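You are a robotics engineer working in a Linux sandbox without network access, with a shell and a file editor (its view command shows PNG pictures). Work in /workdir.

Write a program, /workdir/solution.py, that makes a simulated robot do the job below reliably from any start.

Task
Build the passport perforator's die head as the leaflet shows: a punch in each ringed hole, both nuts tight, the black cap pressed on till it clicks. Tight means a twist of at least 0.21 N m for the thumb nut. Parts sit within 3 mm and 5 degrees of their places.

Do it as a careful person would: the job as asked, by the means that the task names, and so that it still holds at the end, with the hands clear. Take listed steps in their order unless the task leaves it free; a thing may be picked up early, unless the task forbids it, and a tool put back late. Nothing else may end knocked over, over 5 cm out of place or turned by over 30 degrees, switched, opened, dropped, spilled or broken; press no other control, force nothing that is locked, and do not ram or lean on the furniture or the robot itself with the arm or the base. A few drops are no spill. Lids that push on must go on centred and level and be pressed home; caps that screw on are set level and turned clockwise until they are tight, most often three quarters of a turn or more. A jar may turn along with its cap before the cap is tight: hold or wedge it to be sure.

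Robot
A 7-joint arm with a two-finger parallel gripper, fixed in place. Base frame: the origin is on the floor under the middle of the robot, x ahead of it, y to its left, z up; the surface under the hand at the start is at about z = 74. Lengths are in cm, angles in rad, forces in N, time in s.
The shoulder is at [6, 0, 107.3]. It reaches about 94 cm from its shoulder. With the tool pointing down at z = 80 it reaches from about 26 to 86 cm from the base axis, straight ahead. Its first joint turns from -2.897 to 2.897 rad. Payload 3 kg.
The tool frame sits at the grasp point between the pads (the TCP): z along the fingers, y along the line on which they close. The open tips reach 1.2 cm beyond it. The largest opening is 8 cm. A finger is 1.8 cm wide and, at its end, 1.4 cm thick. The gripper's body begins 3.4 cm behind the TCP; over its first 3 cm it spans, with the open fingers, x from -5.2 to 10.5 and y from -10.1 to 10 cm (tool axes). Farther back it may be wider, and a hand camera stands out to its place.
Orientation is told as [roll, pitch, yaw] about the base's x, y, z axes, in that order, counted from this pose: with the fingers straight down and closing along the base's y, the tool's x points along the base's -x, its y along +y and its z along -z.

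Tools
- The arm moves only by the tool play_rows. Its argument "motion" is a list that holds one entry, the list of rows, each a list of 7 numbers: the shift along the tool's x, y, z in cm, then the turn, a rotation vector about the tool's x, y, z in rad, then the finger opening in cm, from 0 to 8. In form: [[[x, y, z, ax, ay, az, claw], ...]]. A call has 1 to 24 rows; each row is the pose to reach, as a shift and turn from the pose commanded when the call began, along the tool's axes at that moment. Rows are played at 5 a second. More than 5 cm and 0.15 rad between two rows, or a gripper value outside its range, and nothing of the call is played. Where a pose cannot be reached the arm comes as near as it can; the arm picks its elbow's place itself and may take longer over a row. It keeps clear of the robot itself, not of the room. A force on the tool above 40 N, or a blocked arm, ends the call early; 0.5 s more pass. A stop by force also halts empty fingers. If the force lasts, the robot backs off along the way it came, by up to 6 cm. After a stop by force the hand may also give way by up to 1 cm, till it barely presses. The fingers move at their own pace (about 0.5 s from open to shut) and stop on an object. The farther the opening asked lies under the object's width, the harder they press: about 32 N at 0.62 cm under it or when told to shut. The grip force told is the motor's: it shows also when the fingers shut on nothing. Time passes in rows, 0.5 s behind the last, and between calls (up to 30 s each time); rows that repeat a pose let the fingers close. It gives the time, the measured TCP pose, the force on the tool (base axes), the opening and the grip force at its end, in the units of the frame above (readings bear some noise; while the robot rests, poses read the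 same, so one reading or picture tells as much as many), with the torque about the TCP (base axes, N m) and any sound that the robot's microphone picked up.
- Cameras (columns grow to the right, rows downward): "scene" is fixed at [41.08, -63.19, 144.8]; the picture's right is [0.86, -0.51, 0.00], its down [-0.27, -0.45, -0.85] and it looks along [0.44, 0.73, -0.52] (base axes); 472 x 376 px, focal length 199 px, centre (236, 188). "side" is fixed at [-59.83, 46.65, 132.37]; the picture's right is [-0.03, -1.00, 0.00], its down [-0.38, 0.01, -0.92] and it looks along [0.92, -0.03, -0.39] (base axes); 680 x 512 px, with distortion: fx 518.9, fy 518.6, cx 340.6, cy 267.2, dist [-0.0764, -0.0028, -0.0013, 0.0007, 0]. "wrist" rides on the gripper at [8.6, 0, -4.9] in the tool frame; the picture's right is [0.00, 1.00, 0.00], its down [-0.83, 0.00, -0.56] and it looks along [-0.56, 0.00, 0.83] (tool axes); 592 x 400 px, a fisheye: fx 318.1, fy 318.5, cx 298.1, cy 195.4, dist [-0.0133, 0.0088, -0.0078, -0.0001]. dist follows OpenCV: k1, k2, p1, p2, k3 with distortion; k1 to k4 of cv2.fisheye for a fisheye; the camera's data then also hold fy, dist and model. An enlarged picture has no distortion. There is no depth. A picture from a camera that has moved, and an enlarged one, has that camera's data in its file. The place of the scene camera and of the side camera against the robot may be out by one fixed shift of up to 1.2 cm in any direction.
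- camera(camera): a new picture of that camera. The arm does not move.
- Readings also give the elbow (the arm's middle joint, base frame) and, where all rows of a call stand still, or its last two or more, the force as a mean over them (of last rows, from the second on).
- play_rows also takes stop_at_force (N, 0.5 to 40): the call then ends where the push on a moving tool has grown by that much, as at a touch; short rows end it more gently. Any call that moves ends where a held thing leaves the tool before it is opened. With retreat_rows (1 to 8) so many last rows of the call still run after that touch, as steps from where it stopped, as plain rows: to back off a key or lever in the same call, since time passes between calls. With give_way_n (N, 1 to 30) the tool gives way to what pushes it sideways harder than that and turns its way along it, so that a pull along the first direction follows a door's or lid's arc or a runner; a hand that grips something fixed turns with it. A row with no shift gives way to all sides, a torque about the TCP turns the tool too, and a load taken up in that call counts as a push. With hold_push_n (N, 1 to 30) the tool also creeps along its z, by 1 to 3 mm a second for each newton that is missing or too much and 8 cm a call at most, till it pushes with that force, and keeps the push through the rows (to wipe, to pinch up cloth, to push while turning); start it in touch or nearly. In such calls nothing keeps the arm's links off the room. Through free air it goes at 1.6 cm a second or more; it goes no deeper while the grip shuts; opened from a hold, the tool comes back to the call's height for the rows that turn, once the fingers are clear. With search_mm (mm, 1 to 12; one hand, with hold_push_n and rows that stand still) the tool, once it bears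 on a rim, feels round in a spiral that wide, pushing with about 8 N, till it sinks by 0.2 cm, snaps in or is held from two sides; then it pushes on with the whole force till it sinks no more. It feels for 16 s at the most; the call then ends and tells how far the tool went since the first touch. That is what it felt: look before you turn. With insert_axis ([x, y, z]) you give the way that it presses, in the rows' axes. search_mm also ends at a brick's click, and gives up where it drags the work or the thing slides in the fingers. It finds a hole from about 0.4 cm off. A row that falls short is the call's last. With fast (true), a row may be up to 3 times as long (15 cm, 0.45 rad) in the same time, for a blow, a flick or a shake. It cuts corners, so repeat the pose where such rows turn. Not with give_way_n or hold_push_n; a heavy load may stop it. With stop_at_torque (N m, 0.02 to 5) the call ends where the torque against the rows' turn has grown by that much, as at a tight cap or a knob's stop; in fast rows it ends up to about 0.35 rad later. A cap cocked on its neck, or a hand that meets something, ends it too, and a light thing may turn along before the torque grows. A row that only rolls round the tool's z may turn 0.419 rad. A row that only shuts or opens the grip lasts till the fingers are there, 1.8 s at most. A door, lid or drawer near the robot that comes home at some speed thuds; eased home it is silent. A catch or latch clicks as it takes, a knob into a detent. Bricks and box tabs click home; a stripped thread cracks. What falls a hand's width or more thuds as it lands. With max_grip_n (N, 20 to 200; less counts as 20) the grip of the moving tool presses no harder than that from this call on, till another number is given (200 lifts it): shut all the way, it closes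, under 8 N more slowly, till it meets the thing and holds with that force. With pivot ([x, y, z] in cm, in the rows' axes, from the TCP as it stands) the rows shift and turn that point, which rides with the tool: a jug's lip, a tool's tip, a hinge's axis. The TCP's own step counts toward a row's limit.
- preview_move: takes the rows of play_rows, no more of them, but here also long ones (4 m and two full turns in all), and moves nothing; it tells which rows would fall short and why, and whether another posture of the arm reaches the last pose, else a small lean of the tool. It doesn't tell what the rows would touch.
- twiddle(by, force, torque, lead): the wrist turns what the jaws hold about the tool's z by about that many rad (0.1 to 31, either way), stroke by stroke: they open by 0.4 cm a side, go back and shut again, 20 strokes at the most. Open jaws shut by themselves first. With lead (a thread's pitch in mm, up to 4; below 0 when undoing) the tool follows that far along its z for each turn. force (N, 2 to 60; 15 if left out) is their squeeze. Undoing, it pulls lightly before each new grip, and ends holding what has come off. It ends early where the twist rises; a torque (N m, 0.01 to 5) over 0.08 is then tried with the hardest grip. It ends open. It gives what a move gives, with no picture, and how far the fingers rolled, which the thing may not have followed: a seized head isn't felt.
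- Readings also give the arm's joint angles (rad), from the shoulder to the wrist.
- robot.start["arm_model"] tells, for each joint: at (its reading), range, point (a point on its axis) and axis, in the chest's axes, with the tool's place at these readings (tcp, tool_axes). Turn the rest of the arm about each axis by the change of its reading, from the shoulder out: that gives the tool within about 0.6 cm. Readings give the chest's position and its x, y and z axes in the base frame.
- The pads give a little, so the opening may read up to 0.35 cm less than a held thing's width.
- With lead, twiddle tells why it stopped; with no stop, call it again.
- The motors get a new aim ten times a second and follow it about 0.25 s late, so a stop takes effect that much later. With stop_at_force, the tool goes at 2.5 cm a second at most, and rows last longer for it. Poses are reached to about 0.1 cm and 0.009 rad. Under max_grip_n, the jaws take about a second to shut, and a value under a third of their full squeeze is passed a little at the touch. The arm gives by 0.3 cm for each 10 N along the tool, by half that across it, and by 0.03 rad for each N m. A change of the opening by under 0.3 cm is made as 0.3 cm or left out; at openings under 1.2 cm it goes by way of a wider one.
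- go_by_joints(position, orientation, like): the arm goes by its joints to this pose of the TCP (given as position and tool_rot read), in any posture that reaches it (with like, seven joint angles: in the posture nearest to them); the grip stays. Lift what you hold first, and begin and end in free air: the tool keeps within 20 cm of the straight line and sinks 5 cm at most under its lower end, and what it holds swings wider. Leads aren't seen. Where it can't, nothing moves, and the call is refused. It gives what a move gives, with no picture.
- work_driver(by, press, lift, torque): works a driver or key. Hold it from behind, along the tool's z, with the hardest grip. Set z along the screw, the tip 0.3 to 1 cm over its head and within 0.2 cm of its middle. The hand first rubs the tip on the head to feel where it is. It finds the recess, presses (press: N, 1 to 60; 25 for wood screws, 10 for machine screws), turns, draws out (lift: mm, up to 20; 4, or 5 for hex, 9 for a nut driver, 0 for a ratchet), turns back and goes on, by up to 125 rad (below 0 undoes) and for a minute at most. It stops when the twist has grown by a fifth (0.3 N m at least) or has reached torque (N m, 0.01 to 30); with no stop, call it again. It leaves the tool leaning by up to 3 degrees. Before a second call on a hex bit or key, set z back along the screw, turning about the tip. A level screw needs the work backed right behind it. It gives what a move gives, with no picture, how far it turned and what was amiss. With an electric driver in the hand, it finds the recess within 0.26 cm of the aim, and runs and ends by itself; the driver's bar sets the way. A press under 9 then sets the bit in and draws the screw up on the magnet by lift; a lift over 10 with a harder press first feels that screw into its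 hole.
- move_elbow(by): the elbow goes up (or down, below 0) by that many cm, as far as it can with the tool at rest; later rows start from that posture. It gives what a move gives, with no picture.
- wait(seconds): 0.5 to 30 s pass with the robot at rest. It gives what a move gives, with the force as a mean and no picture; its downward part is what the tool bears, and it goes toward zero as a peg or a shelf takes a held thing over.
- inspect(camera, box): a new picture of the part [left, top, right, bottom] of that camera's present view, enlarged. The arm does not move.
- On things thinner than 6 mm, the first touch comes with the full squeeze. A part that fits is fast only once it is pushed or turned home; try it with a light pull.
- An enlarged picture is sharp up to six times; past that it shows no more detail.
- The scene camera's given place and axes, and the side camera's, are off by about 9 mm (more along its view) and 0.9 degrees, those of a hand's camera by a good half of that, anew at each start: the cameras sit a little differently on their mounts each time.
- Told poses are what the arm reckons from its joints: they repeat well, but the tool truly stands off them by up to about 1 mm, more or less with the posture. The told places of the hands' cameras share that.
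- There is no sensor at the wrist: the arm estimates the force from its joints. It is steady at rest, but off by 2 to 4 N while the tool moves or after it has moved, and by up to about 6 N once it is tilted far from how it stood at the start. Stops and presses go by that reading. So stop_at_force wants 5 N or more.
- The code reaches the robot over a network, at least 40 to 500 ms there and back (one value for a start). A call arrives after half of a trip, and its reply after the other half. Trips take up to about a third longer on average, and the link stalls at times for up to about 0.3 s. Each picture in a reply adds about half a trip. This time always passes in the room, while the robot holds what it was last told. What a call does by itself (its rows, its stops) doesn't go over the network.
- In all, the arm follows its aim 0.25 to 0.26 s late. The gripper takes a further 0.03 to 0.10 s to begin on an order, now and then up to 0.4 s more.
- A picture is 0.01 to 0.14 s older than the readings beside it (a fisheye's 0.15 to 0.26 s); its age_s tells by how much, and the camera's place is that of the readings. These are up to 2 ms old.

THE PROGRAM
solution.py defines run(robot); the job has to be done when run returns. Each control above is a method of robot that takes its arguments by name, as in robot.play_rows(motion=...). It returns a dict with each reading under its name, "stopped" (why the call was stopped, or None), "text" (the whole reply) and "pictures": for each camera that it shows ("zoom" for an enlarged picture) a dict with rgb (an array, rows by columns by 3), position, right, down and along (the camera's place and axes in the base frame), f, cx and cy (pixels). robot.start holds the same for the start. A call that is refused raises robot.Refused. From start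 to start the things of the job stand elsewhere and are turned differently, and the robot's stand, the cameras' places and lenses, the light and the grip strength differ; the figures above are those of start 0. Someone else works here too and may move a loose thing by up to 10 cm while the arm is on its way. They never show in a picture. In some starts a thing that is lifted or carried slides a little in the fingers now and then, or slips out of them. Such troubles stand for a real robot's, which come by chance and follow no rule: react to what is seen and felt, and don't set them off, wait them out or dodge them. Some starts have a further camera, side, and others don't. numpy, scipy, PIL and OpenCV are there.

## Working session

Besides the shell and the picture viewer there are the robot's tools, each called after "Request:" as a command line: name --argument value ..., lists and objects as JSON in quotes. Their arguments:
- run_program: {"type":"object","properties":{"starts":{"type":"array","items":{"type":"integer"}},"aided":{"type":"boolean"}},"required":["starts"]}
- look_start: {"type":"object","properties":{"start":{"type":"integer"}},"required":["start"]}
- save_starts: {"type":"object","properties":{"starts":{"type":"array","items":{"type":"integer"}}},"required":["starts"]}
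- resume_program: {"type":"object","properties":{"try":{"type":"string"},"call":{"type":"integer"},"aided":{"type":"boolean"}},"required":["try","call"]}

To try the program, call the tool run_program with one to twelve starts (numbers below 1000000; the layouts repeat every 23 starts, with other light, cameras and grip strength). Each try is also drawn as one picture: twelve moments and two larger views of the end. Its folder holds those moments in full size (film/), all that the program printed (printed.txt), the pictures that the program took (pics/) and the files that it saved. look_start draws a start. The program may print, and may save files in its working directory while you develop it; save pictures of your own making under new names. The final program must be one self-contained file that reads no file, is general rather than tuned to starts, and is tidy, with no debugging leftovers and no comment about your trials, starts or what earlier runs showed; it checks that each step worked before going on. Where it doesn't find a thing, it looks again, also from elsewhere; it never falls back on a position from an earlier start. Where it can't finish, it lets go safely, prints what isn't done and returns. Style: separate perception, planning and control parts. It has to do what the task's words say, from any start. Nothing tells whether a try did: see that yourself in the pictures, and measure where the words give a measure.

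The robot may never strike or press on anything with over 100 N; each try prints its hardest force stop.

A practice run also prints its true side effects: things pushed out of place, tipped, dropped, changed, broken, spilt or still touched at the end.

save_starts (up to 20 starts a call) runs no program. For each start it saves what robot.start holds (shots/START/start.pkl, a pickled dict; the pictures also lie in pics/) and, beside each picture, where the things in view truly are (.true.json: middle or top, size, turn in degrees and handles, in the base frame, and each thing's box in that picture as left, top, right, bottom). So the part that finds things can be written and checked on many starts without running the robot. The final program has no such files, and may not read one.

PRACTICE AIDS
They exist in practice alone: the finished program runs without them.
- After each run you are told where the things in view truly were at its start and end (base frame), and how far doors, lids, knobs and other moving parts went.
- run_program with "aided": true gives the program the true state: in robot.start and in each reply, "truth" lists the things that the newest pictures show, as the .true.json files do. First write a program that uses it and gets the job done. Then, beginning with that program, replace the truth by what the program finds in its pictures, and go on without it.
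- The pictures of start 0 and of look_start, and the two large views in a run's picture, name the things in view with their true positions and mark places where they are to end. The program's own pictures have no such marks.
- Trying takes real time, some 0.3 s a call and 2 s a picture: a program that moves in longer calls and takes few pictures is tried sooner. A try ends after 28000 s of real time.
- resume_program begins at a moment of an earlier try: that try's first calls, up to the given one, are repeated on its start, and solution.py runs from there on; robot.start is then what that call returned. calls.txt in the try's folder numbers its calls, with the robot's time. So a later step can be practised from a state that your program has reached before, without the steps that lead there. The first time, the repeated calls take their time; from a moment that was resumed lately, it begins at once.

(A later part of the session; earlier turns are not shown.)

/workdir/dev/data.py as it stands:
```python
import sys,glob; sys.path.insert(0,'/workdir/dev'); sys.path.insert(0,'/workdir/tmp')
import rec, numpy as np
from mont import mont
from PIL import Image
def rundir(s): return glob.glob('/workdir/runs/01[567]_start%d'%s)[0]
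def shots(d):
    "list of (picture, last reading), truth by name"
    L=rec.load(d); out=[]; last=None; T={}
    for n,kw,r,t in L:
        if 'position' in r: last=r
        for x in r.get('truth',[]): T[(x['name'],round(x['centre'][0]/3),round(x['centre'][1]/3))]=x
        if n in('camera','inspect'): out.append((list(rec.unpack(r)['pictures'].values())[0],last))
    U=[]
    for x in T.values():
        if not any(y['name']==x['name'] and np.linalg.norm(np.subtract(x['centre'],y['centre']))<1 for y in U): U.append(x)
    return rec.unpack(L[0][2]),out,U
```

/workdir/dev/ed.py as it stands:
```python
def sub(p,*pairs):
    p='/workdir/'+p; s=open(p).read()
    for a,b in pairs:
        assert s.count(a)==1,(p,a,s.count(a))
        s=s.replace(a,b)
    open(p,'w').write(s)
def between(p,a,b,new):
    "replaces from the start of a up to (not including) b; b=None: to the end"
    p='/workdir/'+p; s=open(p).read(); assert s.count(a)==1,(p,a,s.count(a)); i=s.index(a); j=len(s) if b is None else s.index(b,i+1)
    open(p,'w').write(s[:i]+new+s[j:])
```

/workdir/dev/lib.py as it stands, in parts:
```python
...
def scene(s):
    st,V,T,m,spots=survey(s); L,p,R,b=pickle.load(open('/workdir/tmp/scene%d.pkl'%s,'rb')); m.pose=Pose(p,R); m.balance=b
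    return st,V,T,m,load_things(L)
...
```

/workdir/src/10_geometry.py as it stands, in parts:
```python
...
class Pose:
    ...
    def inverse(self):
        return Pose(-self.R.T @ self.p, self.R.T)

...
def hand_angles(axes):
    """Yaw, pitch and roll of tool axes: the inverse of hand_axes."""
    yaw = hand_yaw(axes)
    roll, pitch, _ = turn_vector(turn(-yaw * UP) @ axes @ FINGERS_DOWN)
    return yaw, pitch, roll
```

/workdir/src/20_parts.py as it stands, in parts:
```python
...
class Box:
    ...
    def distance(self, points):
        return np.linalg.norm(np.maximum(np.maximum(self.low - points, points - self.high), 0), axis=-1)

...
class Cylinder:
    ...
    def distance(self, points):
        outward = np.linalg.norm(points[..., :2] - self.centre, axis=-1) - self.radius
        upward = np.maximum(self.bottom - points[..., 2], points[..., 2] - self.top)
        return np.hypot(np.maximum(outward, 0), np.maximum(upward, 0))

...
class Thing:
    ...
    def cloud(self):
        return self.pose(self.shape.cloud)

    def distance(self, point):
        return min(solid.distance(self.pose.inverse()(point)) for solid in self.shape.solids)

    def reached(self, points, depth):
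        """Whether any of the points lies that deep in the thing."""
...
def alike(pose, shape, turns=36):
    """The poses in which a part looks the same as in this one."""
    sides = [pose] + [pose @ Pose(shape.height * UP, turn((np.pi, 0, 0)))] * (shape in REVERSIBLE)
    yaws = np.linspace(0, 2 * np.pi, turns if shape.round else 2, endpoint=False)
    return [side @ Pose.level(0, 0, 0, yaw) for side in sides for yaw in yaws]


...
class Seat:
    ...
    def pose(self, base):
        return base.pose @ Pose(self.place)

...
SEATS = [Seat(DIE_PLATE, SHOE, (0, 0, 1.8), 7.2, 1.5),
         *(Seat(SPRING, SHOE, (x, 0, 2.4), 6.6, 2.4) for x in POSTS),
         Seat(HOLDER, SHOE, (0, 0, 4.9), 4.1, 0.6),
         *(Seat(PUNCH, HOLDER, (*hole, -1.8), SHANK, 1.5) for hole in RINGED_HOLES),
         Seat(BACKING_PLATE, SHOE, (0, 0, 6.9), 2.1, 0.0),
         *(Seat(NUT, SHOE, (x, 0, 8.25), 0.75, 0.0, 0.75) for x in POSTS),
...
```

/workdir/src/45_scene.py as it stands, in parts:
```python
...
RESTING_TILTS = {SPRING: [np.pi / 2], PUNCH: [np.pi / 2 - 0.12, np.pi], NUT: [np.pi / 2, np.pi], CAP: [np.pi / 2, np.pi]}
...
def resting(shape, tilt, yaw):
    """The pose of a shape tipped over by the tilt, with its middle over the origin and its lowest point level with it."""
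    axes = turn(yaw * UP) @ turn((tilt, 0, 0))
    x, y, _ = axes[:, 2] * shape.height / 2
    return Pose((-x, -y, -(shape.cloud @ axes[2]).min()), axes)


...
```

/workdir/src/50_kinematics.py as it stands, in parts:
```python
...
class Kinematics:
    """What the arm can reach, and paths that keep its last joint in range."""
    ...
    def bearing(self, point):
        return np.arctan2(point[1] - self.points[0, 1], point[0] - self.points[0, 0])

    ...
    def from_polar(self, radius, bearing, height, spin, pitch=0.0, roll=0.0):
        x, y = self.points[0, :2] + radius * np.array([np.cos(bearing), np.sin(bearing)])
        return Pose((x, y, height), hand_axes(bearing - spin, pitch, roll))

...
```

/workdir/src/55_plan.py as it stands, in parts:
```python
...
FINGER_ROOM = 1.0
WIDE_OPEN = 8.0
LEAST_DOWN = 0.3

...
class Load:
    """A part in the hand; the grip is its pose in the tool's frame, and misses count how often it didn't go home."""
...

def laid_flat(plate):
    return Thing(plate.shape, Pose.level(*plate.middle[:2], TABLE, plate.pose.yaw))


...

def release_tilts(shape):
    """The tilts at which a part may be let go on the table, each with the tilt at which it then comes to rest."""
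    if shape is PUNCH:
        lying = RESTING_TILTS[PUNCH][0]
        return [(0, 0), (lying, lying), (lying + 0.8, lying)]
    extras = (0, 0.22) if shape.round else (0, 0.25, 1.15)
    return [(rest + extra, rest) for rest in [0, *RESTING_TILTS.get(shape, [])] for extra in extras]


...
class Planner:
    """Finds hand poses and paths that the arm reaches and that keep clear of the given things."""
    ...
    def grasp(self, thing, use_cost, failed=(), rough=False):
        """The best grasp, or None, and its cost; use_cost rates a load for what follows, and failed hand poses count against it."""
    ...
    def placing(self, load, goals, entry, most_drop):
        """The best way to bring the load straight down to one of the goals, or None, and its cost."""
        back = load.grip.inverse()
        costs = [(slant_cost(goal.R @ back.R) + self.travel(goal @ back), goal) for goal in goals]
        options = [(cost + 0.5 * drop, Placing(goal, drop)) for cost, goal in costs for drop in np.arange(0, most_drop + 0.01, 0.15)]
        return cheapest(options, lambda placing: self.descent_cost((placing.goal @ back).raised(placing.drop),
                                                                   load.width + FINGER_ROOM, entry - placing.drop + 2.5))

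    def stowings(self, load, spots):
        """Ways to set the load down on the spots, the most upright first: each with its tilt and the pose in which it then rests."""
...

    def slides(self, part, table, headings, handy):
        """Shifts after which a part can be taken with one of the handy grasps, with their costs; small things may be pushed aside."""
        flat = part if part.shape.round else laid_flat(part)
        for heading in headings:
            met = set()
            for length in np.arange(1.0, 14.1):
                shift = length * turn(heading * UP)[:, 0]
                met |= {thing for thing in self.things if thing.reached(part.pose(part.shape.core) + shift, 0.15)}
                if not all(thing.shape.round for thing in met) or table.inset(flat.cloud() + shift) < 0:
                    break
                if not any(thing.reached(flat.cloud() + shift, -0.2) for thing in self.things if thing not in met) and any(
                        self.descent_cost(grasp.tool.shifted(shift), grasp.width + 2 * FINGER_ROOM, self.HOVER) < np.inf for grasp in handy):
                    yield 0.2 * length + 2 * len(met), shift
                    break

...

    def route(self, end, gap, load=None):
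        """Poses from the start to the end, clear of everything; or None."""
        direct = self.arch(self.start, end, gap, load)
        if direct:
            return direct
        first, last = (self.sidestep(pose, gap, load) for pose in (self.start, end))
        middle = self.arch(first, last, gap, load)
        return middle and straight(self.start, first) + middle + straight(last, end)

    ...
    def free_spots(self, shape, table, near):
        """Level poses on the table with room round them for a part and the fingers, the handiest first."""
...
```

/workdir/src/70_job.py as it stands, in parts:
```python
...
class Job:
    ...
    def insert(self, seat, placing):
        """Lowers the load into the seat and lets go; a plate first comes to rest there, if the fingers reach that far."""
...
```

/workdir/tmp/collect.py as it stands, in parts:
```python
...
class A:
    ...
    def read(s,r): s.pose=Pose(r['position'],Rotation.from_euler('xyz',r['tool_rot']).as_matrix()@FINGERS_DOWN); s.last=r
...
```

```bash
cd /workdir && export OMP_NUM_THREADS=1 OPENBLAS_NUM_THREADS=1 && mkdir -p tmp/src_push && cp src/* tmp/src_push/ && python - <<'E'
import sys; sys.path.insert(0,'dev')
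from ed import *
old=open('tmp/src_036/55_plan.py').read()
between('src/55_plan.py','    def slides(self','    def route(self',old[old.index('    def slides(self'):old.index('    def route(self')])
between('src/55_plan.py','def laid_flat(plate)','def release_tilts','')
sub('src/55_plan.py',("WIDE_OPEN = 8.0\n",""))
sub('src/20_parts.py',('''    def distance(self, point):
        return min(solid.distance(self.pose.inverse()(point)) for solid in self.shape.solids)

''',''))
E
cp tmp/src_036/70_job.py src/70_job.py; diff -r tmp/src_036 src; sed -n 40,75p src/30_views.py
```

```text
diff -r tmp/src_036/20_parts.py src/20_parts.py
301,305c301,308
< HAND_BOXES = [Box((-2.2, 2.2), (-10.2, 10.2), (-5.2, -3.4)), Box((-3.3, 3.3), (-10.4, 10.4), (-10.6, -5.2)),
<               Box((-5.3, -2.2), (-3.5, 3.5), (-10.6, -4.3)), Box((7.2, 11.4), (-2.2, 2.2), (-9.2, -4.4)),
<               Box((3.0, 10.0), (-2.0, 2.0), (-12.0, -7.0)), Box((-5.5, 5.5), (-5.5, 5.5), (-27.0, -10.6))]
< 
< 
---
> HAND_BOXES = [Box((-2.1, 2.1), (-10.2, 10.2), (-7.4, -3.4)),    # The gripper's body, from the front to the back.
>               Box((-3.3, 3.3), (-5.0, 5.0), (-7.4, -5.2)),
>               Box((-3.3, 3.3), (-10.4, 10.4), (-10.6, -7.4)),
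>               Box((-5.25, -2.1), (-2.2, 2.2), (-10.6, -4.5)),   # Its plug.
>               Box((8.6, 10.2), (-1.6, 1.6), (-5.7, -4.85)),     # The camera and its bracket.
>               Box((7.1, 11.0), (-1.6, 1.6), (-7.3, -5.6)),
>               Box((3.0, 11.5), (-2.2, 2.2), (-12.0, -7.3)),
>               Box((-5.5, 5.5), (-5.5, 5.5), (-27.0, -10.6))]    # The wrist.
diff -r tmp/src_036/55_plan.py src/55_plan.py
74c74
<     for skew, pitch in itertools.product(np.arange(24) * np.pi / 12, np.arange(-0.6, 0.61, 0.2)):
---
>     for skew, pitch in itertools.product(np.arange(48) * np.pi / 24, np.arange(-0.6, 0.61, 0.1)):
114a115,123
> def release_tilts(shape):
>     """The tilts at which a part may be let go on the table, each with the tilt at which it then comes to rest."""
>     if shape is PUNCH:
>         lying = RESTING_TILTS[PUNCH][0]
>         return [(0, 0), (lying, lying), (lying + 0.8, lying)]
>     extras = (0, 0.22) if shape.round else (0, 0.25, 1.15)
>     return [(rest + extra, rest) for rest in [0, *RESTING_TILTS.get(shape, [])] for extra in extras]
> 
> 
146a156
>     LEAFLET_FACE = np.unique(Box((-21.6, 21.6), (-0.1, -0.1), (0.2, 31.0)).surface(0.7), axis=0)
150c160
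<         clouds = [thing.pose(LEAFLET.solids[0].grown(0.4).surface(1.2)) if thing.shape is LEAFLET else thing.cloud() for thing in things]
---
>         clouds = [thing.pose(self.LEAFLET_FACE) if thing.shape is LEAFLET else thing.cloud() for thing in things]
158c168
<         by_body = (z < enough - 3.1) & (y < enough + 10.7) & (x > -5.8 - enough) & (x < enough + 11.7)
---
>         by_body = (z < enough - 3.1) & (y < enough + 10.7) & (x > -5.8 - enough) & (x < enough + 11.8)
210c220
<                 fits = box_gaps(finger_boxes(gap)[:2] + BODY_BOXES[:4], passed.T).min() > least_gap
---
>                 fits = box_gaps(finger_boxes(gap)[:2] + BODY_BOXES, passed.T).min() > least_gap
227,229c237,238
<         extras = (0,) if shape is PUNCH else (0, 0.22) if shape.round else (0, 0.25, 1.15)
<         for rest, extra in itertools.product([0, *RESTING_TILTS.get(shape, [])], extras):
<             yaws = np.arange(0, 2 * np.pi, np.pi / 4 if shape.round else np.pi) if rest + extra else [0]
---
>         for tilt, rest in release_tilts(shape):
>             yaws = np.arange(0, 2 * np.pi, np.pi / 4 if shape.round else np.pi) if tilt else [0]
231c240
<                 placing, _ = self.placing(load, alike(spot @ resting(shape, rest + extra, yaw), shape, 24), 3.5, 0.6)
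---
>                 placing, _ = self.placing(load, alike(spot @ resting(shape, tilt, yaw), shape, 24), 3.5, 0.6)
233c242
<                     yield rest + extra, placing, spot @ resting(shape, rest, yaw)
---
>                     yield tilt, placing, spot @ resting(shape, rest, yaw)

    def covers(self, pixels, border=3):
        return ((pixels >= border) & (pixels < self.size - 1 - border)).all(-1)


class Outlook:
    """What the wrist camera can see from a pose of the hand, past the fingers and their load."""

    def __init__(self, tool, gap, mount, load=None):
        self.tool, self.gap, self.mount, self.lens = tool, gap, mount, mount.lens
        self.screens = finger_boxes(gap) + HAND_BOXES[:1]
        self.carried = [Thing(load.thing.shape, tool @ load.grip)] if load else []

    @property
    def camera(self):
        return self.tool @ self.mount.pose

    def pixels(self, points):
        return self.lens.pixels(self.camera.inverse()(points))

    def shows(self, points):
        """Which points are in the picture and not behind the hand or its load."""
        local = self.tool.inverse()(points)
        hidden = [box.blocks(local, self.mount.pose.p - local, -0.03) for box in self.screens]
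        hidden += [thing.hides(points, self.camera.p, 0.08) for thing in self.carried]
        return self.lens.covers(self.pixels(points)) & ~np.any(hidden, axis=0) & (points[:, 2] > TABLE - 0.6)


class View(Outlook):
    """An outlook with its picture."""

    def __init__(self, picture, *outlook):
        super().__init__(*outlook)
        self.rgb = np.ascontiguousarray(picture["rgb"])
        self.lens = Lens(picture)
```

```bash
cd /workdir && export OMP_NUM_THREADS=1 OPENBLAS_NUM_THREADS=1 && cat > tmp/v4.py <<'E'
"regrasp sequences for parts that rest the wrong way"
import sys; sys.path.insert(0,'/workdir/dev')
from lib import *
class Tab:
    def __init__(s,K): s.h=ConvexHull(np.vstack([t.cloud()[:,:2] for t in K])).equations
    def inset(s,p): return -(p[:,:2]@s.h[:,:2].T+s.h[:,2]).max()
for s in map(int,sys.argv[1:]):
    st,V,T,m,K=scene(s); k=Kinematics(st); fixed=[]; here=k.from_polar(60,k.bearing(K[0].pose.p),104,-3,.4); tab=Tab(K); rng=np.random.default_rng(s)
    for i,seat in enumerate(SEATS):
        base=next(t for t in K if t.shape is seat.base); th=[t for t in K if t.shape is seat.shape and t not in fixed][0]
        if i in (2,9,14,15):
            P=Planner(k,[t for t in K if t is not th],here); spots=list(itertools.islice(P.free_spots(th.shape,tab,base.pose.p),0,40,8))
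            seat_cost=lambda L:P.placing(L,alike(seat.pose(base),seat.shape,12),seat.entry,seat.drop)[1]
            for tilt in RESTING_TILTS[th.shape]:
                t0=time.time(); th.pose=spots[-1]@resting(th.shape,tilt,rng.uniform(0,7)); seq=[]
                for n in range(5):
                    g,c=P.grasp(th,seat_cost)
                    if g: seq.append('seat p%.2f'%hand_angles(g.tool.R)[1]); break
                    g,c=P.grasp(th,lambda L:next((3*r for r,*_ in P.stowings(L,spots[:1])),np.inf),(),True)
                    if not g: seq.append('NOGRASP'); break
                    L=Load(th,g.tool.inverse()@th.pose,g.width); ways=list(itertools.islice(P.stowings(L,spots),12))
                    w=next((w for w in ways if P.grasp(Thing(th.shape,w[2]),seat_cost)[0]),ways[0]); th.pose=w[2]; seq.append('r%d p%.2f -> %.2f/%.2f'%(g.rough,hand_angles(g.tool.R)[1],w[0],w[2].tilt))
                print(s,th.shape.name,'%.2f'%tilt,seq,'%.0fs'%(time.time()-t0),flush=True)
        th.pose=seat.pose(base); fixed.append(th)
E
(python tmp/p1.py $(seq 0 22) > tmp/o1 2>&1 &) ; timeout 560 python tmp/v4.py 6 12; cat tmp/o1
```

```text
6 spring 1.57 ['seat p-0.39'] 5s
6 punch 1.45 ['seat p0.80'] 0s
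6 punch 3.14 ['r0 p-0.13 -> 2.25/1.45', 'seat p-0.27'] 7s
6 thumb nut 1.57 ['seat p-0.39'] 1s
6 thumb nut 3.14 ['r0 p-0.39 -> 1.79/1.57', 'seat p-0.39'] 17s
6 cap 1.57 ['seat p-0.39'] 1s
6 cap 3.14 ['r0 p-0.39 -> 1.79/1.57', 'seat p-0.39'] 19s
12 spring 1.57 ['seat p-0.39'] 4s
12 punch 1.45 ['seat p-0.27'] 1s
12 punch 3.14 ['r0 p0.00 -> 2.25/1.45', 'seat p-0.27'] 5s
12 thumb nut 1.57 ['seat p-0.52'] 1s
12 thumb nut 3.14 ['r0 p-0.39 -> 1.79/1.57', 'seat p-0.38'] 17s
12 cap 1.57 ['seat p0.92'] 1s
12 cap 3.14 ['r0 p-0.39 -> 1.79/1.57', 'seat p-0.38'] 24s
0 | 34s | punch holder c1.0 tilt0.20 sq0.00 p-0.00 d0.00 0s | backing plate c7.3 tilt0.13 sq0.00 p0.39 d0.00 15s
1 | 35s | die plate c4.9 tilt0.29 sq0.19 p0.00 d1.50 14s
2 | 20s | die plate c2.9 tilt0.11 sq0.00 p0.00 d0.45 8s
```

```bash
cd /workdir; pgrep -af p1.py; cat tmp/o1
```

```text
0 | 34s | punch holder c1.0 tilt0.20 sq0.00 p-0.00 d0.00 0s | backing plate c7.3 tilt0.13 sq0.00 p0.39 d0.00 15s
1 | 35s | die plate c4.9 tilt0.29 sq0.19 p0.00 d1.50 14s
2 | 20s | die plate c2.9 tilt0.11 sq0.00 p0.00 d0.45 8s
3 | 32s | die plate c2.0 tilt0.28 sq0.00 p-0.00 d0.45 2s | punch c4.5 tilt0.00 sq0.00 p0.52 d1.20 7s | backing plate c5.9 tilt0.01 sq0.00 p0.13 d0.00 9s
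4 | 16s
5 | 28s | spring c2.6 tilt0.00 sq0.00 p0.26 d1.50 9s | backing plate c5.3 tilt0.11 sq0.00 p-0.00 d0.00 1s
6 | 45s | die plate c6.1 tilt0.27 sq0.22 p-0.00 d1.50 11s | spring c3.6 tilt0.00 sq0.00 p0.39 d1.50 19s | backing plate c3.9 tilt0.18 sq0.05 p0.45 d0.00 4s
7 | 26s | die plate c2.1 tilt0.15 sq0.00 p0.00 d0.45 2s | punch c3.8 tilt0.00 sq0.00 p0.52 d1.20 11s | backing plate c1.5 tilt0.12 sq0.00 p0.00 d0.00 0s
8 | 26s | die plate:NOGRASP | punch c6.8 tilt0.00 sq0.00 p-0.65 d0.90 5s | backing plate c1.7 tilt0.14 sq0.00 p0.00 d0.00 0s
9 | 29s | die plate:NOGRASP | spring c3.0 tilt0.00 sq0.00 p0.39 d1.50 9s | backing plate c4.3 tilt0.01 sq0.00 p0.00 d0.00 0s
10 | 28s | punch c3.9 tilt0.00 sq0.00 p-0.26 d0.45 8s | backing plate c6.0 tilt0.03 sq0.00 p0.13 d0.00 3s
11 | 20s | backing plate c2.6 tilt0.11 sq0.00 p0.00 d0.00 2s | cap c6.4 tilt0.00 sq0.00 p0.65 d0.00 3s
12 | 44s | die plate c3.0 tilt0.15 sq0.00 p-0.00 d0.45 9s | punch c2.6 tilt0.00 sq0.00 p0.26 d0.90 9s | backing plate c8.8 tilt0.28 sq0.00 p0.65 d0.00 11s
```

```bash
cd /workdir && sed -n 1,40p src/30_views.py; sed -n 75,200p src/30_views.py; cat src/35_fit.py
```

```text
# =====================================================================================
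# Perception
# =====================================================================================


class Mount:
    """Where the wrist camera sits on the tool, and the factors that take out its colour cast."""

    def __init__(self, tool, picture):
        axes = np.array([picture["right"], picture["down"], picture["along"]]).T
        self.nominal = tool.inverse() @ Pose(picture["position"], Rotation.from_matrix(axes).as_matrix())
        self.pose = self.nominal
        self.lens = Lens(picture)
        self.balance = np.ones(3, np.float32)


class Lens:
    """Maps between a picture's pixels and directions in the camera's frame."""

    def __init__(self, picture):
        self.focal = np.array([picture["f"], picture.get("fy", picture["f"])])
        self.centre = np.array([picture["cx"], picture["cy"]])
        self.size = np.array(picture["rgb"].shape[1::-1])
        self.fisheye = np.array(picture["dist"]) if picture.get("model") == "fisheye" else None

    def pixels(self, points):
        side, depth = points[..., :2], points[..., 2:]
        if self.fisheye is None:
            return side / np.maximum(depth, 1e-3) * self.focal + self.centre
        radius = np.hypot(side[..., :1], side[..., 1:]) + 1e-9
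        angle = np.minimum(np.arctan2(radius, depth), 1.4)
        bent = angle * np.polyval([*self.fisheye[::-1], 1], angle * angle)
        return side * (bent / radius) * self.focal + self.centre

    def rays(self, pixels):
        flat = (pixels - self.centre) / self.focal
        if self.fisheye is not None:
            flat = cv2.fisheye.undistortPoints(flat[None], np.eye(3), self.fisheye)[0]
        return unit(np.c_[flat, np.ones(len(flat))])


    def but(self, **changes):
        """A copy with some of the attributes changed."""
        view = copy.copy(self)
        vars(view).update(changes)
        return view

    def cover(self, clouds):
        """A mask of the pixels that convex bodies cover, each given by points."""
        mask = np.zeros(self.rgb.shape[:2], np.uint8)
        for local in map(self.camera.inverse(), clouds):
            ahead = local[unit(local)[:, 2] > 0.3]
            if len(ahead):
                corners = unit(ahead[cv2.convexHull((ahead[:, :2] / ahead[:, 2:]).astype(np.float32), returnPoints=False)[:, 0]])
                rim = np.linspace(corners, np.roll(corners, -1, axis=0), 10, axis=1).reshape(-1, 3)
                cv2.fillPoly(mask, [np.rint(self.lens.pixels(rim)).astype(np.int32)], 1)
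        return mask

    def uncovered(self, things=()):
        """A mask of the pixels that neither the hand nor the things cover."""
        fingers = [self.tool(box.grown(0.25).surface(0.5)) for box in finger_boxes(self.gap)]
        return 1 - self.cover(fingers + [thing.cloud() for thing in [*things, *self.carried]])

    def without(self, things, table):
        """A copy of the view in which all that the things, the table or the room account for has the table's colour."""
        colours = self.rgb * self.mount.balance
        known = np.maximum(TABLE_PAINT(colours), 1 - cv2.erode(self.cover([table.cloud]), np.ones((15, 15), np.uint8)))
        solids = [(thing, solid) for thing in things for solid in thing.shape.solids]
        for thing, solid in sorted(solids, key=lambda pair: pair[0].pose(pair[1].surface(2.0))[:, 2].max()):
            paint, margin = thing.shape.paint, 0.35 if thing.shape is LEAFLET else 0.2
            inside, near = (self.cover([thing.pose(solid.grown(grow).surface(1.0))]) > 0 for grow in (-0.15, margin))
            known[inside] = 0
            known[near] = np.max([known[near], *(paint(colours[near] * light) for light in (0.8, 1.8))], axis=0) if paint else 1
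        blended = self.rgb + (TABLE_COLOUR - colours) / self.mount.balance * known[..., None]
        return self.but(rgb=np.clip(blended, 0, 255).astype(np.uint8))
def edge_field(rgb):
    """For each pixel, how clearly an edge runs there: the doubled angle's cosine and sine."""
    smooth = cv2.GaussianBlur(rgb.astype(np.float32), (0, 0), 0.7)
    dx, dy = (cv2.Sobel(smooth, -1, *order, scale=1 / 8) for order in ((1, 0), (0, 1)))
    total = np.ones((1, 3), np.float32)
    xx, yy, xy = (cv2.transform(product, total) for product in (dx * dx, dy * dy, dx * dy))
    level = 2 * cv2.GaussianBlur(xx + yy, (0, 0), 2.0) + 12.0
    return cv2.merge([(xx - yy) / level, 2 * xy / level])


def sample(image, pixels, method=cv2.INTER_LINEAR):
    """The image's values at a table of pixels."""
    return cv2.remap(image, pixels.astype(np.float32), None, method)


class Sighting:
    """A thing's edges as one view would show them, less what the hand and other things hide."""

    def __init__(self, view, shape, pose, others):
        self.view, self.shape, self.pose = view, shape, pose
        self.others = [other for other in others if other.pose.distance(pose) < other.shape.radius + shape.radius + 12]
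        eye = view.camera.p
        points, ways = shape.outline(pose.inverse()(eye))
        world = pose(points)
        seen = self.shows(world)
        self.share = seen.mean()
        self.points = points[seen]
        self.pixels = view.pixels(world[seen])
        self.along = unit(view.pixels(pose(self.points + 0.01 * ways[seen])) - self.pixels)
        self.across = np.c_[-self.along[:, 1], self.along[:, 0]]
        self.scale = view.lens.focal[0] / np.linalg.norm(pose(UP * shape.height / 2) - eye)

    def shows(self, points):
        hidden = [other.hides(points, self.view.camera.p) for other in self.others]
        return self.view.shows(points) & ~np.any(hidden, axis=0)

    def colours(self, points):
        """The picture's colours at those of the points that show."""
        columns, rows = np.rint(self.view.pixels(points[self.shows(points)])).astype(int).T
        return self.view.rgb[rows, columns] * self.view.mount.balance

    def agreement(self, shifts, turns, blur):
        """For each nudge of the pose, the summed edge response; edges are smeared by blur (cm)."""
        back = self.view.camera.inverse()
        arms = (self.points @ self.pose.R.T) @ (back.R @ turns).transpose(0, 2, 1)
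        pixels = self.view.lens.pixels(arms + back(self.pose.p + shifts)[:, None])
        low = np.clip(self.pixels.min(0) - 4 * blur * self.scale - 12, 0, None).astype(int)
        high = (self.pixels.max(0) + 4 * blur * self.scale + 12).astype(int)
        shrink = max(1, int(blur * self.scale / 1.5))
        crop = self.view.rgb[low[1]:high[1], low[0]:high[0]]
        crop = cv2.resize(crop, None, fx=1 / shrink, fy=1 / shrink, interpolation=cv2.INTER_AREA)
        smear = max(0.5, blur * self.scale / shrink)
        field = cv2.GaussianBlur(edge_field(crop), (0, 0), smear) * np.hypot(1, smear / 0.9)
        found = sample(field, (pixels - low + 0.5) / shrink - 0.5)
        x, y = self.across.T
        return np.minimum(found[..., 0] * (x * x - y * y) + found[..., 1] * (2 * x * y), 1).sum(1)

    def nearest_edges(self, reach):
        """For each point, whether the picture has an edge within reach (cm), and its pixel."""
        span = max(2.5, reach * self.scale)
        steps = np.arange(-np.ceil(span) - 3, np.ceil(span) + 3.1, 0.5)
        across = self.pixels[:, None] + steps[:, None] * self.across[:, None]
        profile = sum(sample(self.view.rgb, across + k * self.along[:, None], cv2.INTER_CUBIC).astype(np.float32)
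                      for k in (-1.5, -0.5, 0.5, 1.5)) / 4
        slope = np.linalg.norm(gaussian_filter1d(profile, 1.9, axis=1, order=1), axis=2) * 2
        before, here, after = slope[:, :-2], slope[:, 1:-1], slope[:, 2:]
        merit = ((here >= before) & (here > after) & (here > 2)) * np.sqrt(here) * np.exp(-1.4 * (steps[1:-1] / span) ** 2)
        best = np.arange(len(merit)), merit.argmax(1)
        bend = np.minimum(before[best] - 2 * here[best] + after[best], -1e-6)
        offsets = steps[1:-1][best[1]] + 0.25 * (before[best] - after[best]) / bend
        return merit[best] > 0, self.pixels + offsets[:, None] * self.across

    def equations(self, reach):
        """A row for each edge found: how its miss grows with nudges of the thing and the mount, and the miss."""
        found, edges = self.nearest_edges(reach)
        camera = self.view.camera
        local = camera.inverse()(self.pose(self.points))
        moved = np.array([self.view.lens.pixels(local + 1e-3 * axis) for axis in np.eye(3)])
        pull = ((moved - self.pixels) * self.across).sum(2).T / 1e-3
        push = pull @ camera.R.T
        misses = ((self.pixels - edges) * self.across).sum(1)
        rows = np.c_[push, np.cross(self.points @ self.pose.R.T, push), -pull, np.cross(pull, local), misses]
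        return rows[found] / (0.3 + 0.25 * reach * self.scale)


def robust_step(slopes, misses, start):
    """The step that shrinks most misses and keeps start + step small."""
    step = np.zeros(len(start))
    for _ in range(4):
        weights = 0.25 / (1 + (misses + slopes @ step) ** 2)
        weighted = slopes.T * weights
        step = -np.linalg.solve(weighted @ slopes + np.eye(len(start)), weighted @ misses + start)
    return step


class Matcher:
    """Fits a shape to views.

    A doubt is six spreads: shifts and turns along the given axes, about a pivot that lies by
    the given offset from the thing's origin.
    """

    def __init__(self, shape, views, others=(), axes=np.eye(3), pivot=np.zeros(3)):
        self.shape, self.views, self.others = shape, views, others
        self.axes = np.kron(np.eye(2), axes)
        self.axes[:3, 3:] = np.cross(pivot, axes.T).T

    def sightings(self, pose):
        middle = pose(UP * self.shape.height / 2)
        near = [view for view in self.views
                if view.lens.covers(view.pixels(middle), -self.shape.radius * view.lens.focal[0] / view.camera.distance(pose))]
        found = [Sighting(view, self.shape, pose, self.others) for view in near]
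        found = sorted((s for s in found if len(s.points) > 7), key=lambda s: -s.scale * s.share)
        return found[:7]

    def evidence(self, pose):
        """How many outline points the views bear out, and how many they should show."""
        sightings = self.sightings(pose)
        found = sum(s.agreement(np.zeros((1, 3)), np.eye(3)[None], 0.03)[0] for s in sightings)
        return found, sum(len(s.points) for s in sightings) + 5

    def best(self, poses):
        """The pose that accounts for most edges, earlier ones first, and its support, from about 0 to 1."""
        found, expected = np.array([self.evidence(pose) for pose in poses]).T
        k = np.argmax(found - 0.3 * expected - 0.01 * expected.max() * np.arange(len(poses)))
        return poses[k], found[k] / expected[k]

    def paint(self, pose):
        """How much of the thing's body shows in its colour."""
        colours = np.vstack([np.zeros((0, 3))] + [s.colours(pose(self.shape.core)) for s in self.sightings(pose)])
        return self.shape.paint(colours).sum() / (len(colours) + 5) if self.shape.paint else 1.0

    def search(self, pose, doubt, tries=400):
        """The best pose within a few doubts: rounds of ever closer random nudges."""
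        random = np.random.default_rng(0)
        doubt = np.array(doubt, float)
        lever = max(self.shape.radius, self.shape.height / 2)
        size = max(doubt[:3].max(), lever * doubt[3:].max() / 2)
        best, share = np.zeros((1, 6)), 1.0
        while share * size > 0.05:
            centre = pose.nudged(self.axes @ best[0])
            sightings = self.sightings(centre)
            nudges = np.vstack([best, best[np.arange(tries) % len(best)] + random.normal(size=(tries, 6)) * doubt * share])
            nudges = np.clip(nudges, -3 * doubt, 3 * doubt)
            relative = (nudges - best[0]) @ self.axes.T
            turns = Rotation.from_rotvec(relative[:, 3:]).as_matrix()
            score = sum((s.agreement(relative[:, :3], turns, 0.45 * share * size + 0.03) for s in sightings), np.zeros(len(nudges)))
            best = nudges[np.argsort(-score, kind="stable")[:12]]
            share *= 0.62
        return pose.nudged(self.axes @ best[0])

    def equations(self, pose, reach):
        return np.vstack([np.zeros((0, 13))] + [s.equations(reach) for s in self.sightings(pose)])

    def refine(self, pose, doubt, reaches=(0.15, 0.08, 0.04), start=None):
        """The pose that lays the outline on the nearest edges; the doubt counts from the given pose."""
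        basis = self.axes * np.array(doubt, float)
        nudge = np.zeros(6)
        if start is not None:
            nudge = np.linalg.pinv(basis) @ np.r_[start.p - pose.p, turn_vector(start.R @ pose.R.T)]
        for reach in reaches:
            rows = self.equations(pose.nudged(basis @ nudge), reach)
            nudge += robust_step(rows[:, :6] @ basis, rows[:, 12], nudge)
        return pose.nudged(basis @ nudge)

    def fit(self, pose, doubt):
        """The fitted pose and its support; a standing punch may turn out to be the other way up."""
        poses = [self.refine(pose, doubt, start=start) for start in (pose, self.search(pose, doubt))]
        if self.shape is PUNCH and abs(pose.R[2, 2]) > 0.7:
            poses += [turned_over(fitted, PUNCH) for fitted in poses]
        return self.best(poses)
```

```bash
cd /workdir && cat src/37_calib.py src/40_detect.py; awk 'length>120{print FILENAME":"FNR}' src/* | cut -d: -f1 | uniq -c
```

```text
def match_features(views):
    """Rays to the same spots in pairs of views: the two views' numbers and the two rays."""
    sift, matcher = cv2.SIFT_create(500, contrastThreshold=0.02), cv2.BFMatcher()
    found = []
    for view in views:
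        keys, looks = sift.detectAndCompute(view.rgb, view.uncovered())
        found.append((view.lens.rays(np.array([key.pt for key in keys]) - 0.25), looks) if len(keys) > 8 else None)
    matches = []
    for i, j in itertools.combinations(range(len(views)), 2):
        if found[i] and found[j] and 5 < views[i].camera.distance(views[j].camera) < 36:
            pairs = matcher.knnMatch(found[i][1], found[j][1], k=2)
            matches += [(i, j, *found[i][0][best.queryIdx], *found[j][0][best.trainIdx])
                        for best, second in pairs if best.distance < 0.7 * second.distance]
    matches = np.array(matches).reshape(-1, 8)
    return matches[:, 0].astype(int), matches[:, 1].astype(int), matches[:, 2:5], matches[:, 5:]


def centre_on_fingers(mount, views):
    """Shifts the mount so that the fingers, which stand still in all views, show where they are."""
    still = views[0].but(screens=[], rgb=np.median([view.rgb for view in views], axis=0).astype(np.uint8))
    matcher = Matcher(finger_fronts(still.gap), [still], axes=still.camera.R)
    pose, support = matcher.fit(still.tool, (0.25, 0.25, 0.6, 0, 0, 0))
    if support > 0.6:
        mount.pose = mount.pose.shifted(-still.tool.inverse()(pose.p))


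def calibrate(mount, views):
    """Sets the mount so that matched rays meet, those to the floor at its height; returns the spots where they do."""
    first, second, first_rays, second_rays = match_features(views)

    def triangulate(on_tool):
        cameras = [view.tool @ on_tool for view in views]
        places, axes = np.array([c.p for c in cameras]), np.array([c.R for c in cameras])
        a = np.einsum("nij,nj->ni", axes[first], first_rays)
        b = np.einsum("nij,nj->ni", axes[second], second_rays)
        base, normal = places[second] - places[first], np.cross(a, b)
        spread = np.hypot(*(np.linalg.norm(np.cross(base, ray), axis=1) for ray in (a, b)))
        depth = (np.cross(base, b) * normal).sum(1) / (normal * normal).sum(1)
        miss = (base * normal).sum(1) / spread * mount.lens.focal[0]
        return miss, depth, places[first] + a * depth[:, None]

    def errors(change):
        miss, _, spots = triangulate(mount.nominal @ Pose.of(change))
        return np.r_[miss[use], 0.35 * spots[on_floor, 2], 0.3 * change / doubt]

    change = np.zeros(6)
    doubt = np.array([1, 1, 1, 0.02, 0.02, 0.02])
    for scale in (4.0, 1.2, 0.5):
        miss, depth, spots = triangulate(mount.nominal @ Pose.of(change))
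        use = (abs(miss) < 4 * scale) & (depth > 5)
        on_floor = use & (abs(spots[:, 2]) < 3 + 2 * scale)
        change = least_squares(errors, change, loss="cauchy", f_scale=scale, x_scale=doubt).x
    mount.pose = mount.nominal @ Pose.of(change)
    centre_on_fingers(mount, views)
    miss, depth, spots = triangulate(mount.pose)
    return spots[(abs(miss) < 0.8) & (depth > 5)]


def adjust(mount, views, things, doubt):
    """Corrects the mount, by the fingers and by things that stand on the table, and the things' places with it."""
    level = np.array([0.3, 0.3, 0, 0, 0, 0.03])
    fingers = finger_fronts(views[0].gap)
    for reach in (0.35, 0.25, 0.15, 0.1, 0.06):
        blocks = [Matcher(thing.shape, views, [t for t in things if t is not thing]).equations(thing.pose, reach)
                  for thing in things]
        on_hand = np.vstack([Sighting(view, fingers, view.tool, []).equations(min(reach, 0.2)) for view in views[::2]])
        rows = np.vstack(blocks + [on_hand])
        slopes = np.c_[rows[:, 6:12] * doubt, block_diag(*(block[:, :6] * level for block in blocks), on_hand[:, :0])]
        steps = robust_step(slopes, rows[:, 12], np.zeros(slopes.shape[1])).reshape(-1, 6)
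        mount.pose = mount.pose @ Pose.of(steps[0] * doubt)
        for thing, step in zip(things, steps[1:]):
            thing.pose = thing.pose.nudged(step * level)
class Overview:
    """The views laid over each other on level planes above a floor: edges at a plane's height coincide."""

    CELL = 0.2
    HEIGHTS = (0.7, 1.6, 2.45, 3.7)

    def __init__(self, views, low, high, hiding=(), floor=TABLE):
        self.origin, self.floor = np.array(low, float), floor
        self.size = tuple(int(n) for n in (np.array(high) - low) / self.CELL)
        self.edges = np.zeros((len(self.HEIGHTS), *self.size[::-1], 3), np.float32)
        self.colour = np.zeros((*self.size[::-1], 4), np.float32)
        for view in views:
            self.add(view, hiding)
        self.coverage = self.colour[..., 3]
        self.colour = self.colour[..., :3] / (self.coverage[..., None] + 1e-3) * views[0].mount.balance
        self.edges = self.edges[..., :2] / (self.edges[..., 2:] + 0.6)

    def add(self, view, hiding):
        foot, above = view.camera.p[:2], view.camera.p[2] - self.floor
        half = 300
        cell = 1.15 * above / half
        offsets = np.stack(np.meshgrid(*[np.arange(-half, half + 1, 10) * cell] * 2), -1)
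        coarse = view.pixels(np.dstack([foot + offsets, np.full(offsets.shape[:2], self.floor)]))
        grid = np.stack(np.meshgrid(*[np.arange(2 * half + 1, dtype=np.float32) / 10] * 2), -1)
        pixels = sample(coarse.astype(np.float32), grid)
        plan = sample(view.rgb, pixels, cv2.INTER_CUBIC)
        weight = cv2.erode(sample(view.uncovered(hiding), pixels, cv2.INTER_NEAREST), np.ones((9, 9), np.uint8))
        weight = weight * ramp(np.hypot(*(grid * 10 - half).T), half, 0.6 * half).astype(np.float32)
        edges = cv2.GaussianBlur(np.dstack([edge_field(plan) * weight[..., None], weight]), (0, 0), 0.7)

        def laid(image, height):
            zoom = cell * (1 - height / above) / self.CELL
            shift = (foot - self.origin) / self.CELL - zoom * half
            return cv2.warpAffine(image, np.c_[zoom * np.eye(2), shift], self.size)

        for plane, height in zip(self.edges, self.HEIGHTS):
            plane += laid(edges, height)
        self.colour += laid(np.dstack([plan * weight[..., None], weight]), 1.2)

    def response(self, planes, curves, pose, coarseness):
        """At each cell, how well the curves' edges show, turned as in the pose and set there."""
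        points, ways = joined(curves)
        points, ways = pose(points), unit((ways @ pose.R.T)[:, :2])
        levels = abs(points[:, 2:] - self.HEIGHTS).argmin(1)
        half = int(abs(points[:, :2]).max() / (self.CELL * coarseness)) + 2
        kernels = np.zeros((len(planes), 2, 2 * half + 1, 2 * half + 1), np.float32)
        cells = points[:, :2] / (self.CELL * coarseness) + half
        for corner in itertools.product((0, 1), repeat=2):
            near = np.floor(cells).astype(int) + corner
            share = (1 - abs(cells - near)).prod(1) / len(points)
            np.add.at(kernels, (levels, 0, *near.T[::-1]), share * (ways[:, 1] ** 2 - ways[:, 0] ** 2))
            np.add.at(kernels, (levels, 1, *near.T[::-1]), share * -2 * ways[:, 0] * ways[:, 1])
        return coarseness * sum(cv2.filter2D(planes[level][k], -1, kernels[level, k]) for level in set(levels) for k in (0, 1))

    def spread(self, plane, shape, pose, coarseness):
        """At each cell, a plane's mean under the shape, turned as in the pose and set there."""
        outline = pose(shape.cloud)[:, :2] * 0.85 / (self.CELL * coarseness)
        half = int(abs(outline).max()) + 1
        kernel = np.zeros((2 * half + 1,) * 2, np.float32)
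        cv2.fillConvexPoly(kernel, cv2.convexHull(np.rint(outline + half).astype(np.int32)), 1)
        return cv2.filter2D(plane, -1, kernel / kernel.sum())

    def candidates(self, shape, postures, count, taken, table):
        """The likeliest poses of a shape in any of the postures, over the table and away from things already found."""
        coarseness = 1 if shape.radius < 3 else 2
        unexplained = 1 - self.footprints(taken)
        planes = [[shrunk(plane[..., k] * unexplained, coarseness) for k in (0, 1)] for plane in self.edges]
        paint = shape.paint and shape.paint(shrunk(self.colour, coarseness)).astype(np.float32)
        best, choice = -1, 0
        for k, (pose, curves) in enumerate(postures):
            score = self.response(planes, curves, pose, coarseness)
            too_thin = shape is PUNCH and pose.tilt < 0.5 and pose.p[2] > -1
            if shape.paint and not too_thin:
                score *= 0.15 + 0.85 * self.spread(paint, shape, pose, coarseness)
            choice, best = np.where(score > best, k, choice), np.maximum(score, best)
        rows, columns = np.nonzero((best == maximum_filter(best, 7)) & (best > 0.02))
        places = self.origin + (np.c_[columns, rows] * coarseness + (coarseness - 1) / 2) * self.CELL
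        order = [k for k in np.argsort(-best[rows, columns]) if table.inset(places[k]) > -1.5][:count]
        return [postures[choice[rows[k], columns[k]]][0].shifted((*places[k], self.floor)) for k in order]

    def table_colour(self):
        """The colour of the table top, which is the large bright area."""
        colours = self.colour[self.coverage > 0.5]
        brightness = colours.sum(1)
        return np.median(colours[brightness > np.percentile(brightness, 70)], axis=0)

    def footprints(self, things):
        """A mask of the cells where the things rise over the floor."""
        mask = np.zeros(self.size[::-1], np.float32)
        for points in (thing.pose(solid.surface(0.6)) for thing in things for solid in thing.shape.solids):
            if points[:, 2].max() > self.floor + 0.3:
                cv2.fillConvexPoly(mask, cv2.convexHull(np.rint((points[:, :2] - self.origin) / self.CELL).astype(np.int32)), 1)
        return cv2.dilate(mask, np.ones((3, 3), np.uint8))


def shrunk(image, factor):
    return image if factor == 1 else cv2.resize(image, None, fx=1 / factor, fy=1 / factor, interpolation=cv2.INTER_AREA)


      9 src/20_parts.py
      2 src/30_views.py
      4 src/35_fit.py
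      2 src/40_detect.py
     13 src/45_scene.py
     21 src/55_plan.py
      4 src/60_arm.py
      8 src/70_job.py
```

```bash
cd /workdir && cat tmp/o1 | tail -n +14; awk 'length>120{print FILENAME":"FNR": "$0}' src/* | sed 's/^src\///'
```

```text
13 | 34s | die plate c3.4 tilt0.28 sq0.05 p0.00 d0.60 13s
20_parts.py:53:         rings = [(self.radius, z) for z in np.linspace(self.bottom, self.top, int((self.top - self.bottom) / spacing) + 2)]
20_parts.py:201:              [*rectangle(8.97, 3.97, 0), *(circle(r, z, x) for x in POSTS for r, z in ((0.39, 1.8), (0.39, 8.85), (0.3, POST_TOP)))],
20_parts.py:203: DIE_PLATE = plate("die plate", 0.6, painted(46, 53, 70, gloss=0.25), *([circle(0.325, z, *hole) for hole in HOLES] for z in (0.6, 0)))
20_parts.py:207: BACKING_PLATE = plate("backing plate", 0.6, painted(82, 152, 83), edges=[circle(0.8, 0.6), circle(0.8, 1.55), circle(0.65, 1.7)],
20_parts.py:209: SPRING = Shape("spring", [Cylinder(1.0, 0, 2.5)], [circle(1.0, 2.5), circle(0.45, 2.5)], [circle(1.0, 0), circle(0.45, 0)],
20_parts.py:211: PUNCH = Shape("punch", [Cylinder(0.3, 0, SHANK), Cylinder(0.64, SHANK, 3.8)], [circle(0.62, 3.8)], [circle(0.64, SHANK)],
20_parts.py:216: CAP = Shape("cap", [Cylinder(1.4, 0, 1.6), Cylinder(0.6, 1.6, 1.9)], [circle(1.4, 1.6)], [circle(1.4, 0)], painted(73, 66, 60))
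20_parts.py:228:                 [line((-21, 0, 0.5), (21, 0, 0.5), 1), *(line((x, 0, 0.5), (x, 0, 24), 0.5) for x in (-21, 21))], spacing=1.2)
20_parts.py:270:         return thing.shape is self.shape and base.shape is self.base and any(map(close, alike(self.pose(base), self.shape)))
30_views.py:88:                 corners = unit(ahead[cv2.convexHull((ahead[:, :2] / ahead[:, 2:]).astype(np.float32), returnPoints=False)[:, 0]])
30_views.py:107:             known[near] = np.max([known[near], *(paint(colours[near] * light) for light in (0.8, 1.8))], axis=0) if paint else 1
35_fit.py:67:         merit = ((here >= before) & (here > after) & (here > 2)) * np.sqrt(here) * np.exp(-1.4 * (steps[1:-1] / span) ** 2)
35_fit.py:111:                 if view.lens.covers(view.pixels(middle), -self.shape.radius * view.lens.focal[0] / view.camera.distance(pose))]
35_fit.py:143:             nudges = np.vstack([best, best[np.arange(tries) % len(best)] + random.normal(size=(tries, 6)) * doubt * share])
35_fit.py:147:             score = sum((s.agreement(relative[:, :3], turns, 0.45 * share * size + 0.03) for s in sightings), np.zeros(len(nudges)))
40_detect.py:53:         return coarseness * sum(cv2.filter2D(planes[level][k], -1, kernels[level, k]) for level in set(levels) for k in (0, 1))
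40_detect.py:92:                 cv2.fillConvexPoly(mask, cv2.convexHull(np.rint((points[:, :2] - self.origin) / self.CELL).astype(np.int32)), 1)
45_scene.py:20: RESTING_TILTS = {SPRING: [np.pi / 2], PUNCH: [np.pi / 2 - 0.12, np.pi], NUT: [np.pi / 2, np.pi], CAP: [np.pi / 2, np.pi]}
45_scene.py:27:     """The pose of a shape tipped over by the tilt, with its middle over the origin and its lowest point level with it."""
45_scene.py:41:     """The ways a shape may lie or stick in its floor, in groups of like ones, each with the edges that then show from above."""
45_scene.py:110:         like = (np.ptp(np.log((overview.colour + 8) / np.add(TABLE_COLOUR, 8)), axis=-1) < 0.16) & (overview.colour[..., 0] > 150)
45_scene.py:176:         """Adds things of a shape that is missing, in the best possible of the rated poses; a doubtful one becomes a hint."""
45_scene.py:179:             if rating > HINT_RATING and self.lacking(shape) and not sunk(thing) and not any(overlap(thing, t) for t in self.things):
45_scene.py:213:         fits = [fit for paint, pose in roughs[:6 + 6 * self.lacking(shape)] if paint > 0.1 for fit in fallen_fits(matcher, pose)]
45_scene.py:220:         tops = [thing for thing in self.things if not thing.shape.round and thing.shape is not LEAFLET and self.in_sight(thing, views, 0.2)]
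45_scene.py:223:         return [Overview(views, thing.cloud().min(0)[:2] - 4, thing.cloud().max(0)[:2] + 4, floor=floor) for thing, floor in floors]
45_scene.py:227:         return [seat.pose(base) for seat in NICHES for base in self.stack() if seat.shape is shape and base.shape is seat.base]
45_scene.py:250:         for pose, rating in sorted((matcher.fit(rough, usual_doubt(SHOE, rough)) for rough in roughs), key=lambda fit: fit[1]):
45_scene.py:264:         return Matcher(thing.shape, views, self.others(thing)).fit(thing.pose, usual_doubt(thing.shape, thing.pose) / 2)[1] > 0.15
45_scene.py:296:             _, empty = Matcher(EMPTY_HOLE, views, self.others(part)).fit(part.pose.raised(SHANK), (0.04, 0.04, 0, 0, 0, 0))
55_plan.py:82:                 cost = 9 + slant_cost(axes) - 3 * len(pinched) / len(y) + 1.5 * abs(np.sin(2 * skew)) * np.hypot(*axis[:2])
55_plan.py:83:                 yield cost, Grasp(tool.shifted(axes[:, 1] * (between.min() + between.max()) / 2), np.ptp(between), rough=True)
55_plan.py:106:             yield cost, Grasp(thing.pose @ Pose((along, upper * (PLATE_WIDTH / 2 - depth), thickness / 2), axes), thickness)
55_plan.py:111:     families = [round_grasps] * (thing.shape in ROUND_GRIPS) + ([rough_grasps] * rough if thing.shape.round else [flat_grasps, face_grasps])
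55_plan.py:134:     squares = [(np.maximum(np.maximum(box.low[:, None] - points, points - box.high[:, None]), 0) ** 2).sum(0) for box in boxes]
55_plan.py:207:         """The best grasp, or None, and its cost; use_cost rates a load for what follows, and failed hand poses count against it."""
55_plan.py:208:         options = [(cost + self.travel(grasp.tool) + sum(grasp.tool.distance(pose) + 3 * grasp.tool.angle(pose) < 1.5 for pose in failed), grasp)
55_plan.py:230:         options = [(cost + 0.5 * drop, Placing(goal, drop)) for cost, goal in costs for drop in np.arange(0, most_drop + 0.01, 0.15)]
55_plan.py:232:                                                                    load.width + FINGER_ROOM, entry - placing.drop + 2.5))
55_plan.py:235:         """Ways to set the load down on the spots, the most upright first: each with its tilt and the pose in which it then rests."""
55_plan.py:245:         """Shifts that bring a plate to where it lies flat and can be grasped, with their costs; small things may be pushed aside."""
55_plan.py:255:                 if not any(thing.reached(flat.cloud() + shift, -0.2) for thing in self.things if thing not in met) and any(
55_plan.py:256:                         self.descent_cost(tool.shifted(shift), PLATE_WIDTH + 2 * FINGER_ROOM, self.HOVER) < np.inf for tool in handiest):
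55_plan.py:266:         options = [(cost + slant_cost(tool.R), (tool, shift)) for cost, shift in self.slides(plate, table) for tool in touches]
55_plan.py:289:             if self.strain(near) == np.inf or any(self.room(step, gap, load) < needed for step in straight(pose, near, 1.0)):
55_plan.py:293:         return min([pose, *(pose.shifted(shift) for reach in (3, 6, 10) for shift in circle(reach, 0, count=10)[0])], key=cost)
55_plan.py:321:         """How far the hand has to go up before the arm may change from one posture to another; None if that doesn't help."""
55_plan.py:324:             if all(self.room(pose.raised(lift), gap, load) > 1.8 and hand_height(pose.raised(lift), gap, load) > 1.8 for pose in path):
55_plan.py:335:             nearby = (pose.shifted(inward * pull + UP * rise) for pull, rise in ((0, 0), (-8, 0), (7, 3), (14, 6), (21, 9)))
55_plan.py:336:             poses += itertools.islice((p for p in nearby if self.strain(p) < 0.8 and self.clearance(p, gap, 2.0) > 1.9), 1)
55_plan.py:349:         return (spot for spot in spots if table.inset(spot(outline)) > 0 and taken.query(spot(outline)[:, :2])[0].min() > 1.2)
60_arm.py:54:             self.read(self.robot.go_by_joints(position=pose.p.tolist(), orientation=angles.tolist(), like=joints.tolist()))
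60_arm.py:68:         """Goes straight toward a pose, slowly at last, till it is there or touches something; tells how far short it is."""
60_arm.py:74:         """Feels down to a pose; False if something is in the way. As the force reading wavers, a touch has to come twice."""
60_arm.py:91:         path = [start.nudged(np.array([reach * s * np.cos(16 * s), reach * s * np.sin(16 * s), -0.15, 0, 0, 0.01 * np.sin(25 * s)]))
70_job.py:79:         spots = [spot for spot in calibrate(self.eye.mount, views) if abs(spot[2] - TABLE - 12) < 16 and 35 < np.hypot(*spot[:2]) < 100]
70_job.py:97:                 pose = self.lookout(pose, centre + circle(radius / 2, 0)[0], circle(12, 0, count=8)[0].tolist() + [0 * UP])
70_job.py:117:         self.go(self.kinematics.from_polar(50, self.kinematics.bearing(self.arm.aim.p), self.SURVEY_HEIGHT, -1.0, 0.3), 8.0)
70_job.py:274:         return [("find the parts", self.find_parts), *seats[:-1], *nuts, seats[-1], ("press the cap home", self.press_cap)]
70_job.py:327:         """Takes up a part for the seat, first one that has landed on the stack; False if room had to be made for it first."""
70_job.py:344:         """Takes out the seated punch that is nearest to a stray part and sets it aside; False if there is none to take."""
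70_job.py:355:         """Takes up one of the parts with a grasp that suits the seat, or else with one that lets it be set down more handily."""
70_job.py:417:         """Lowers the load into the seat and lets go; a plate first comes to rest there, if the fingers reach that far."""
```

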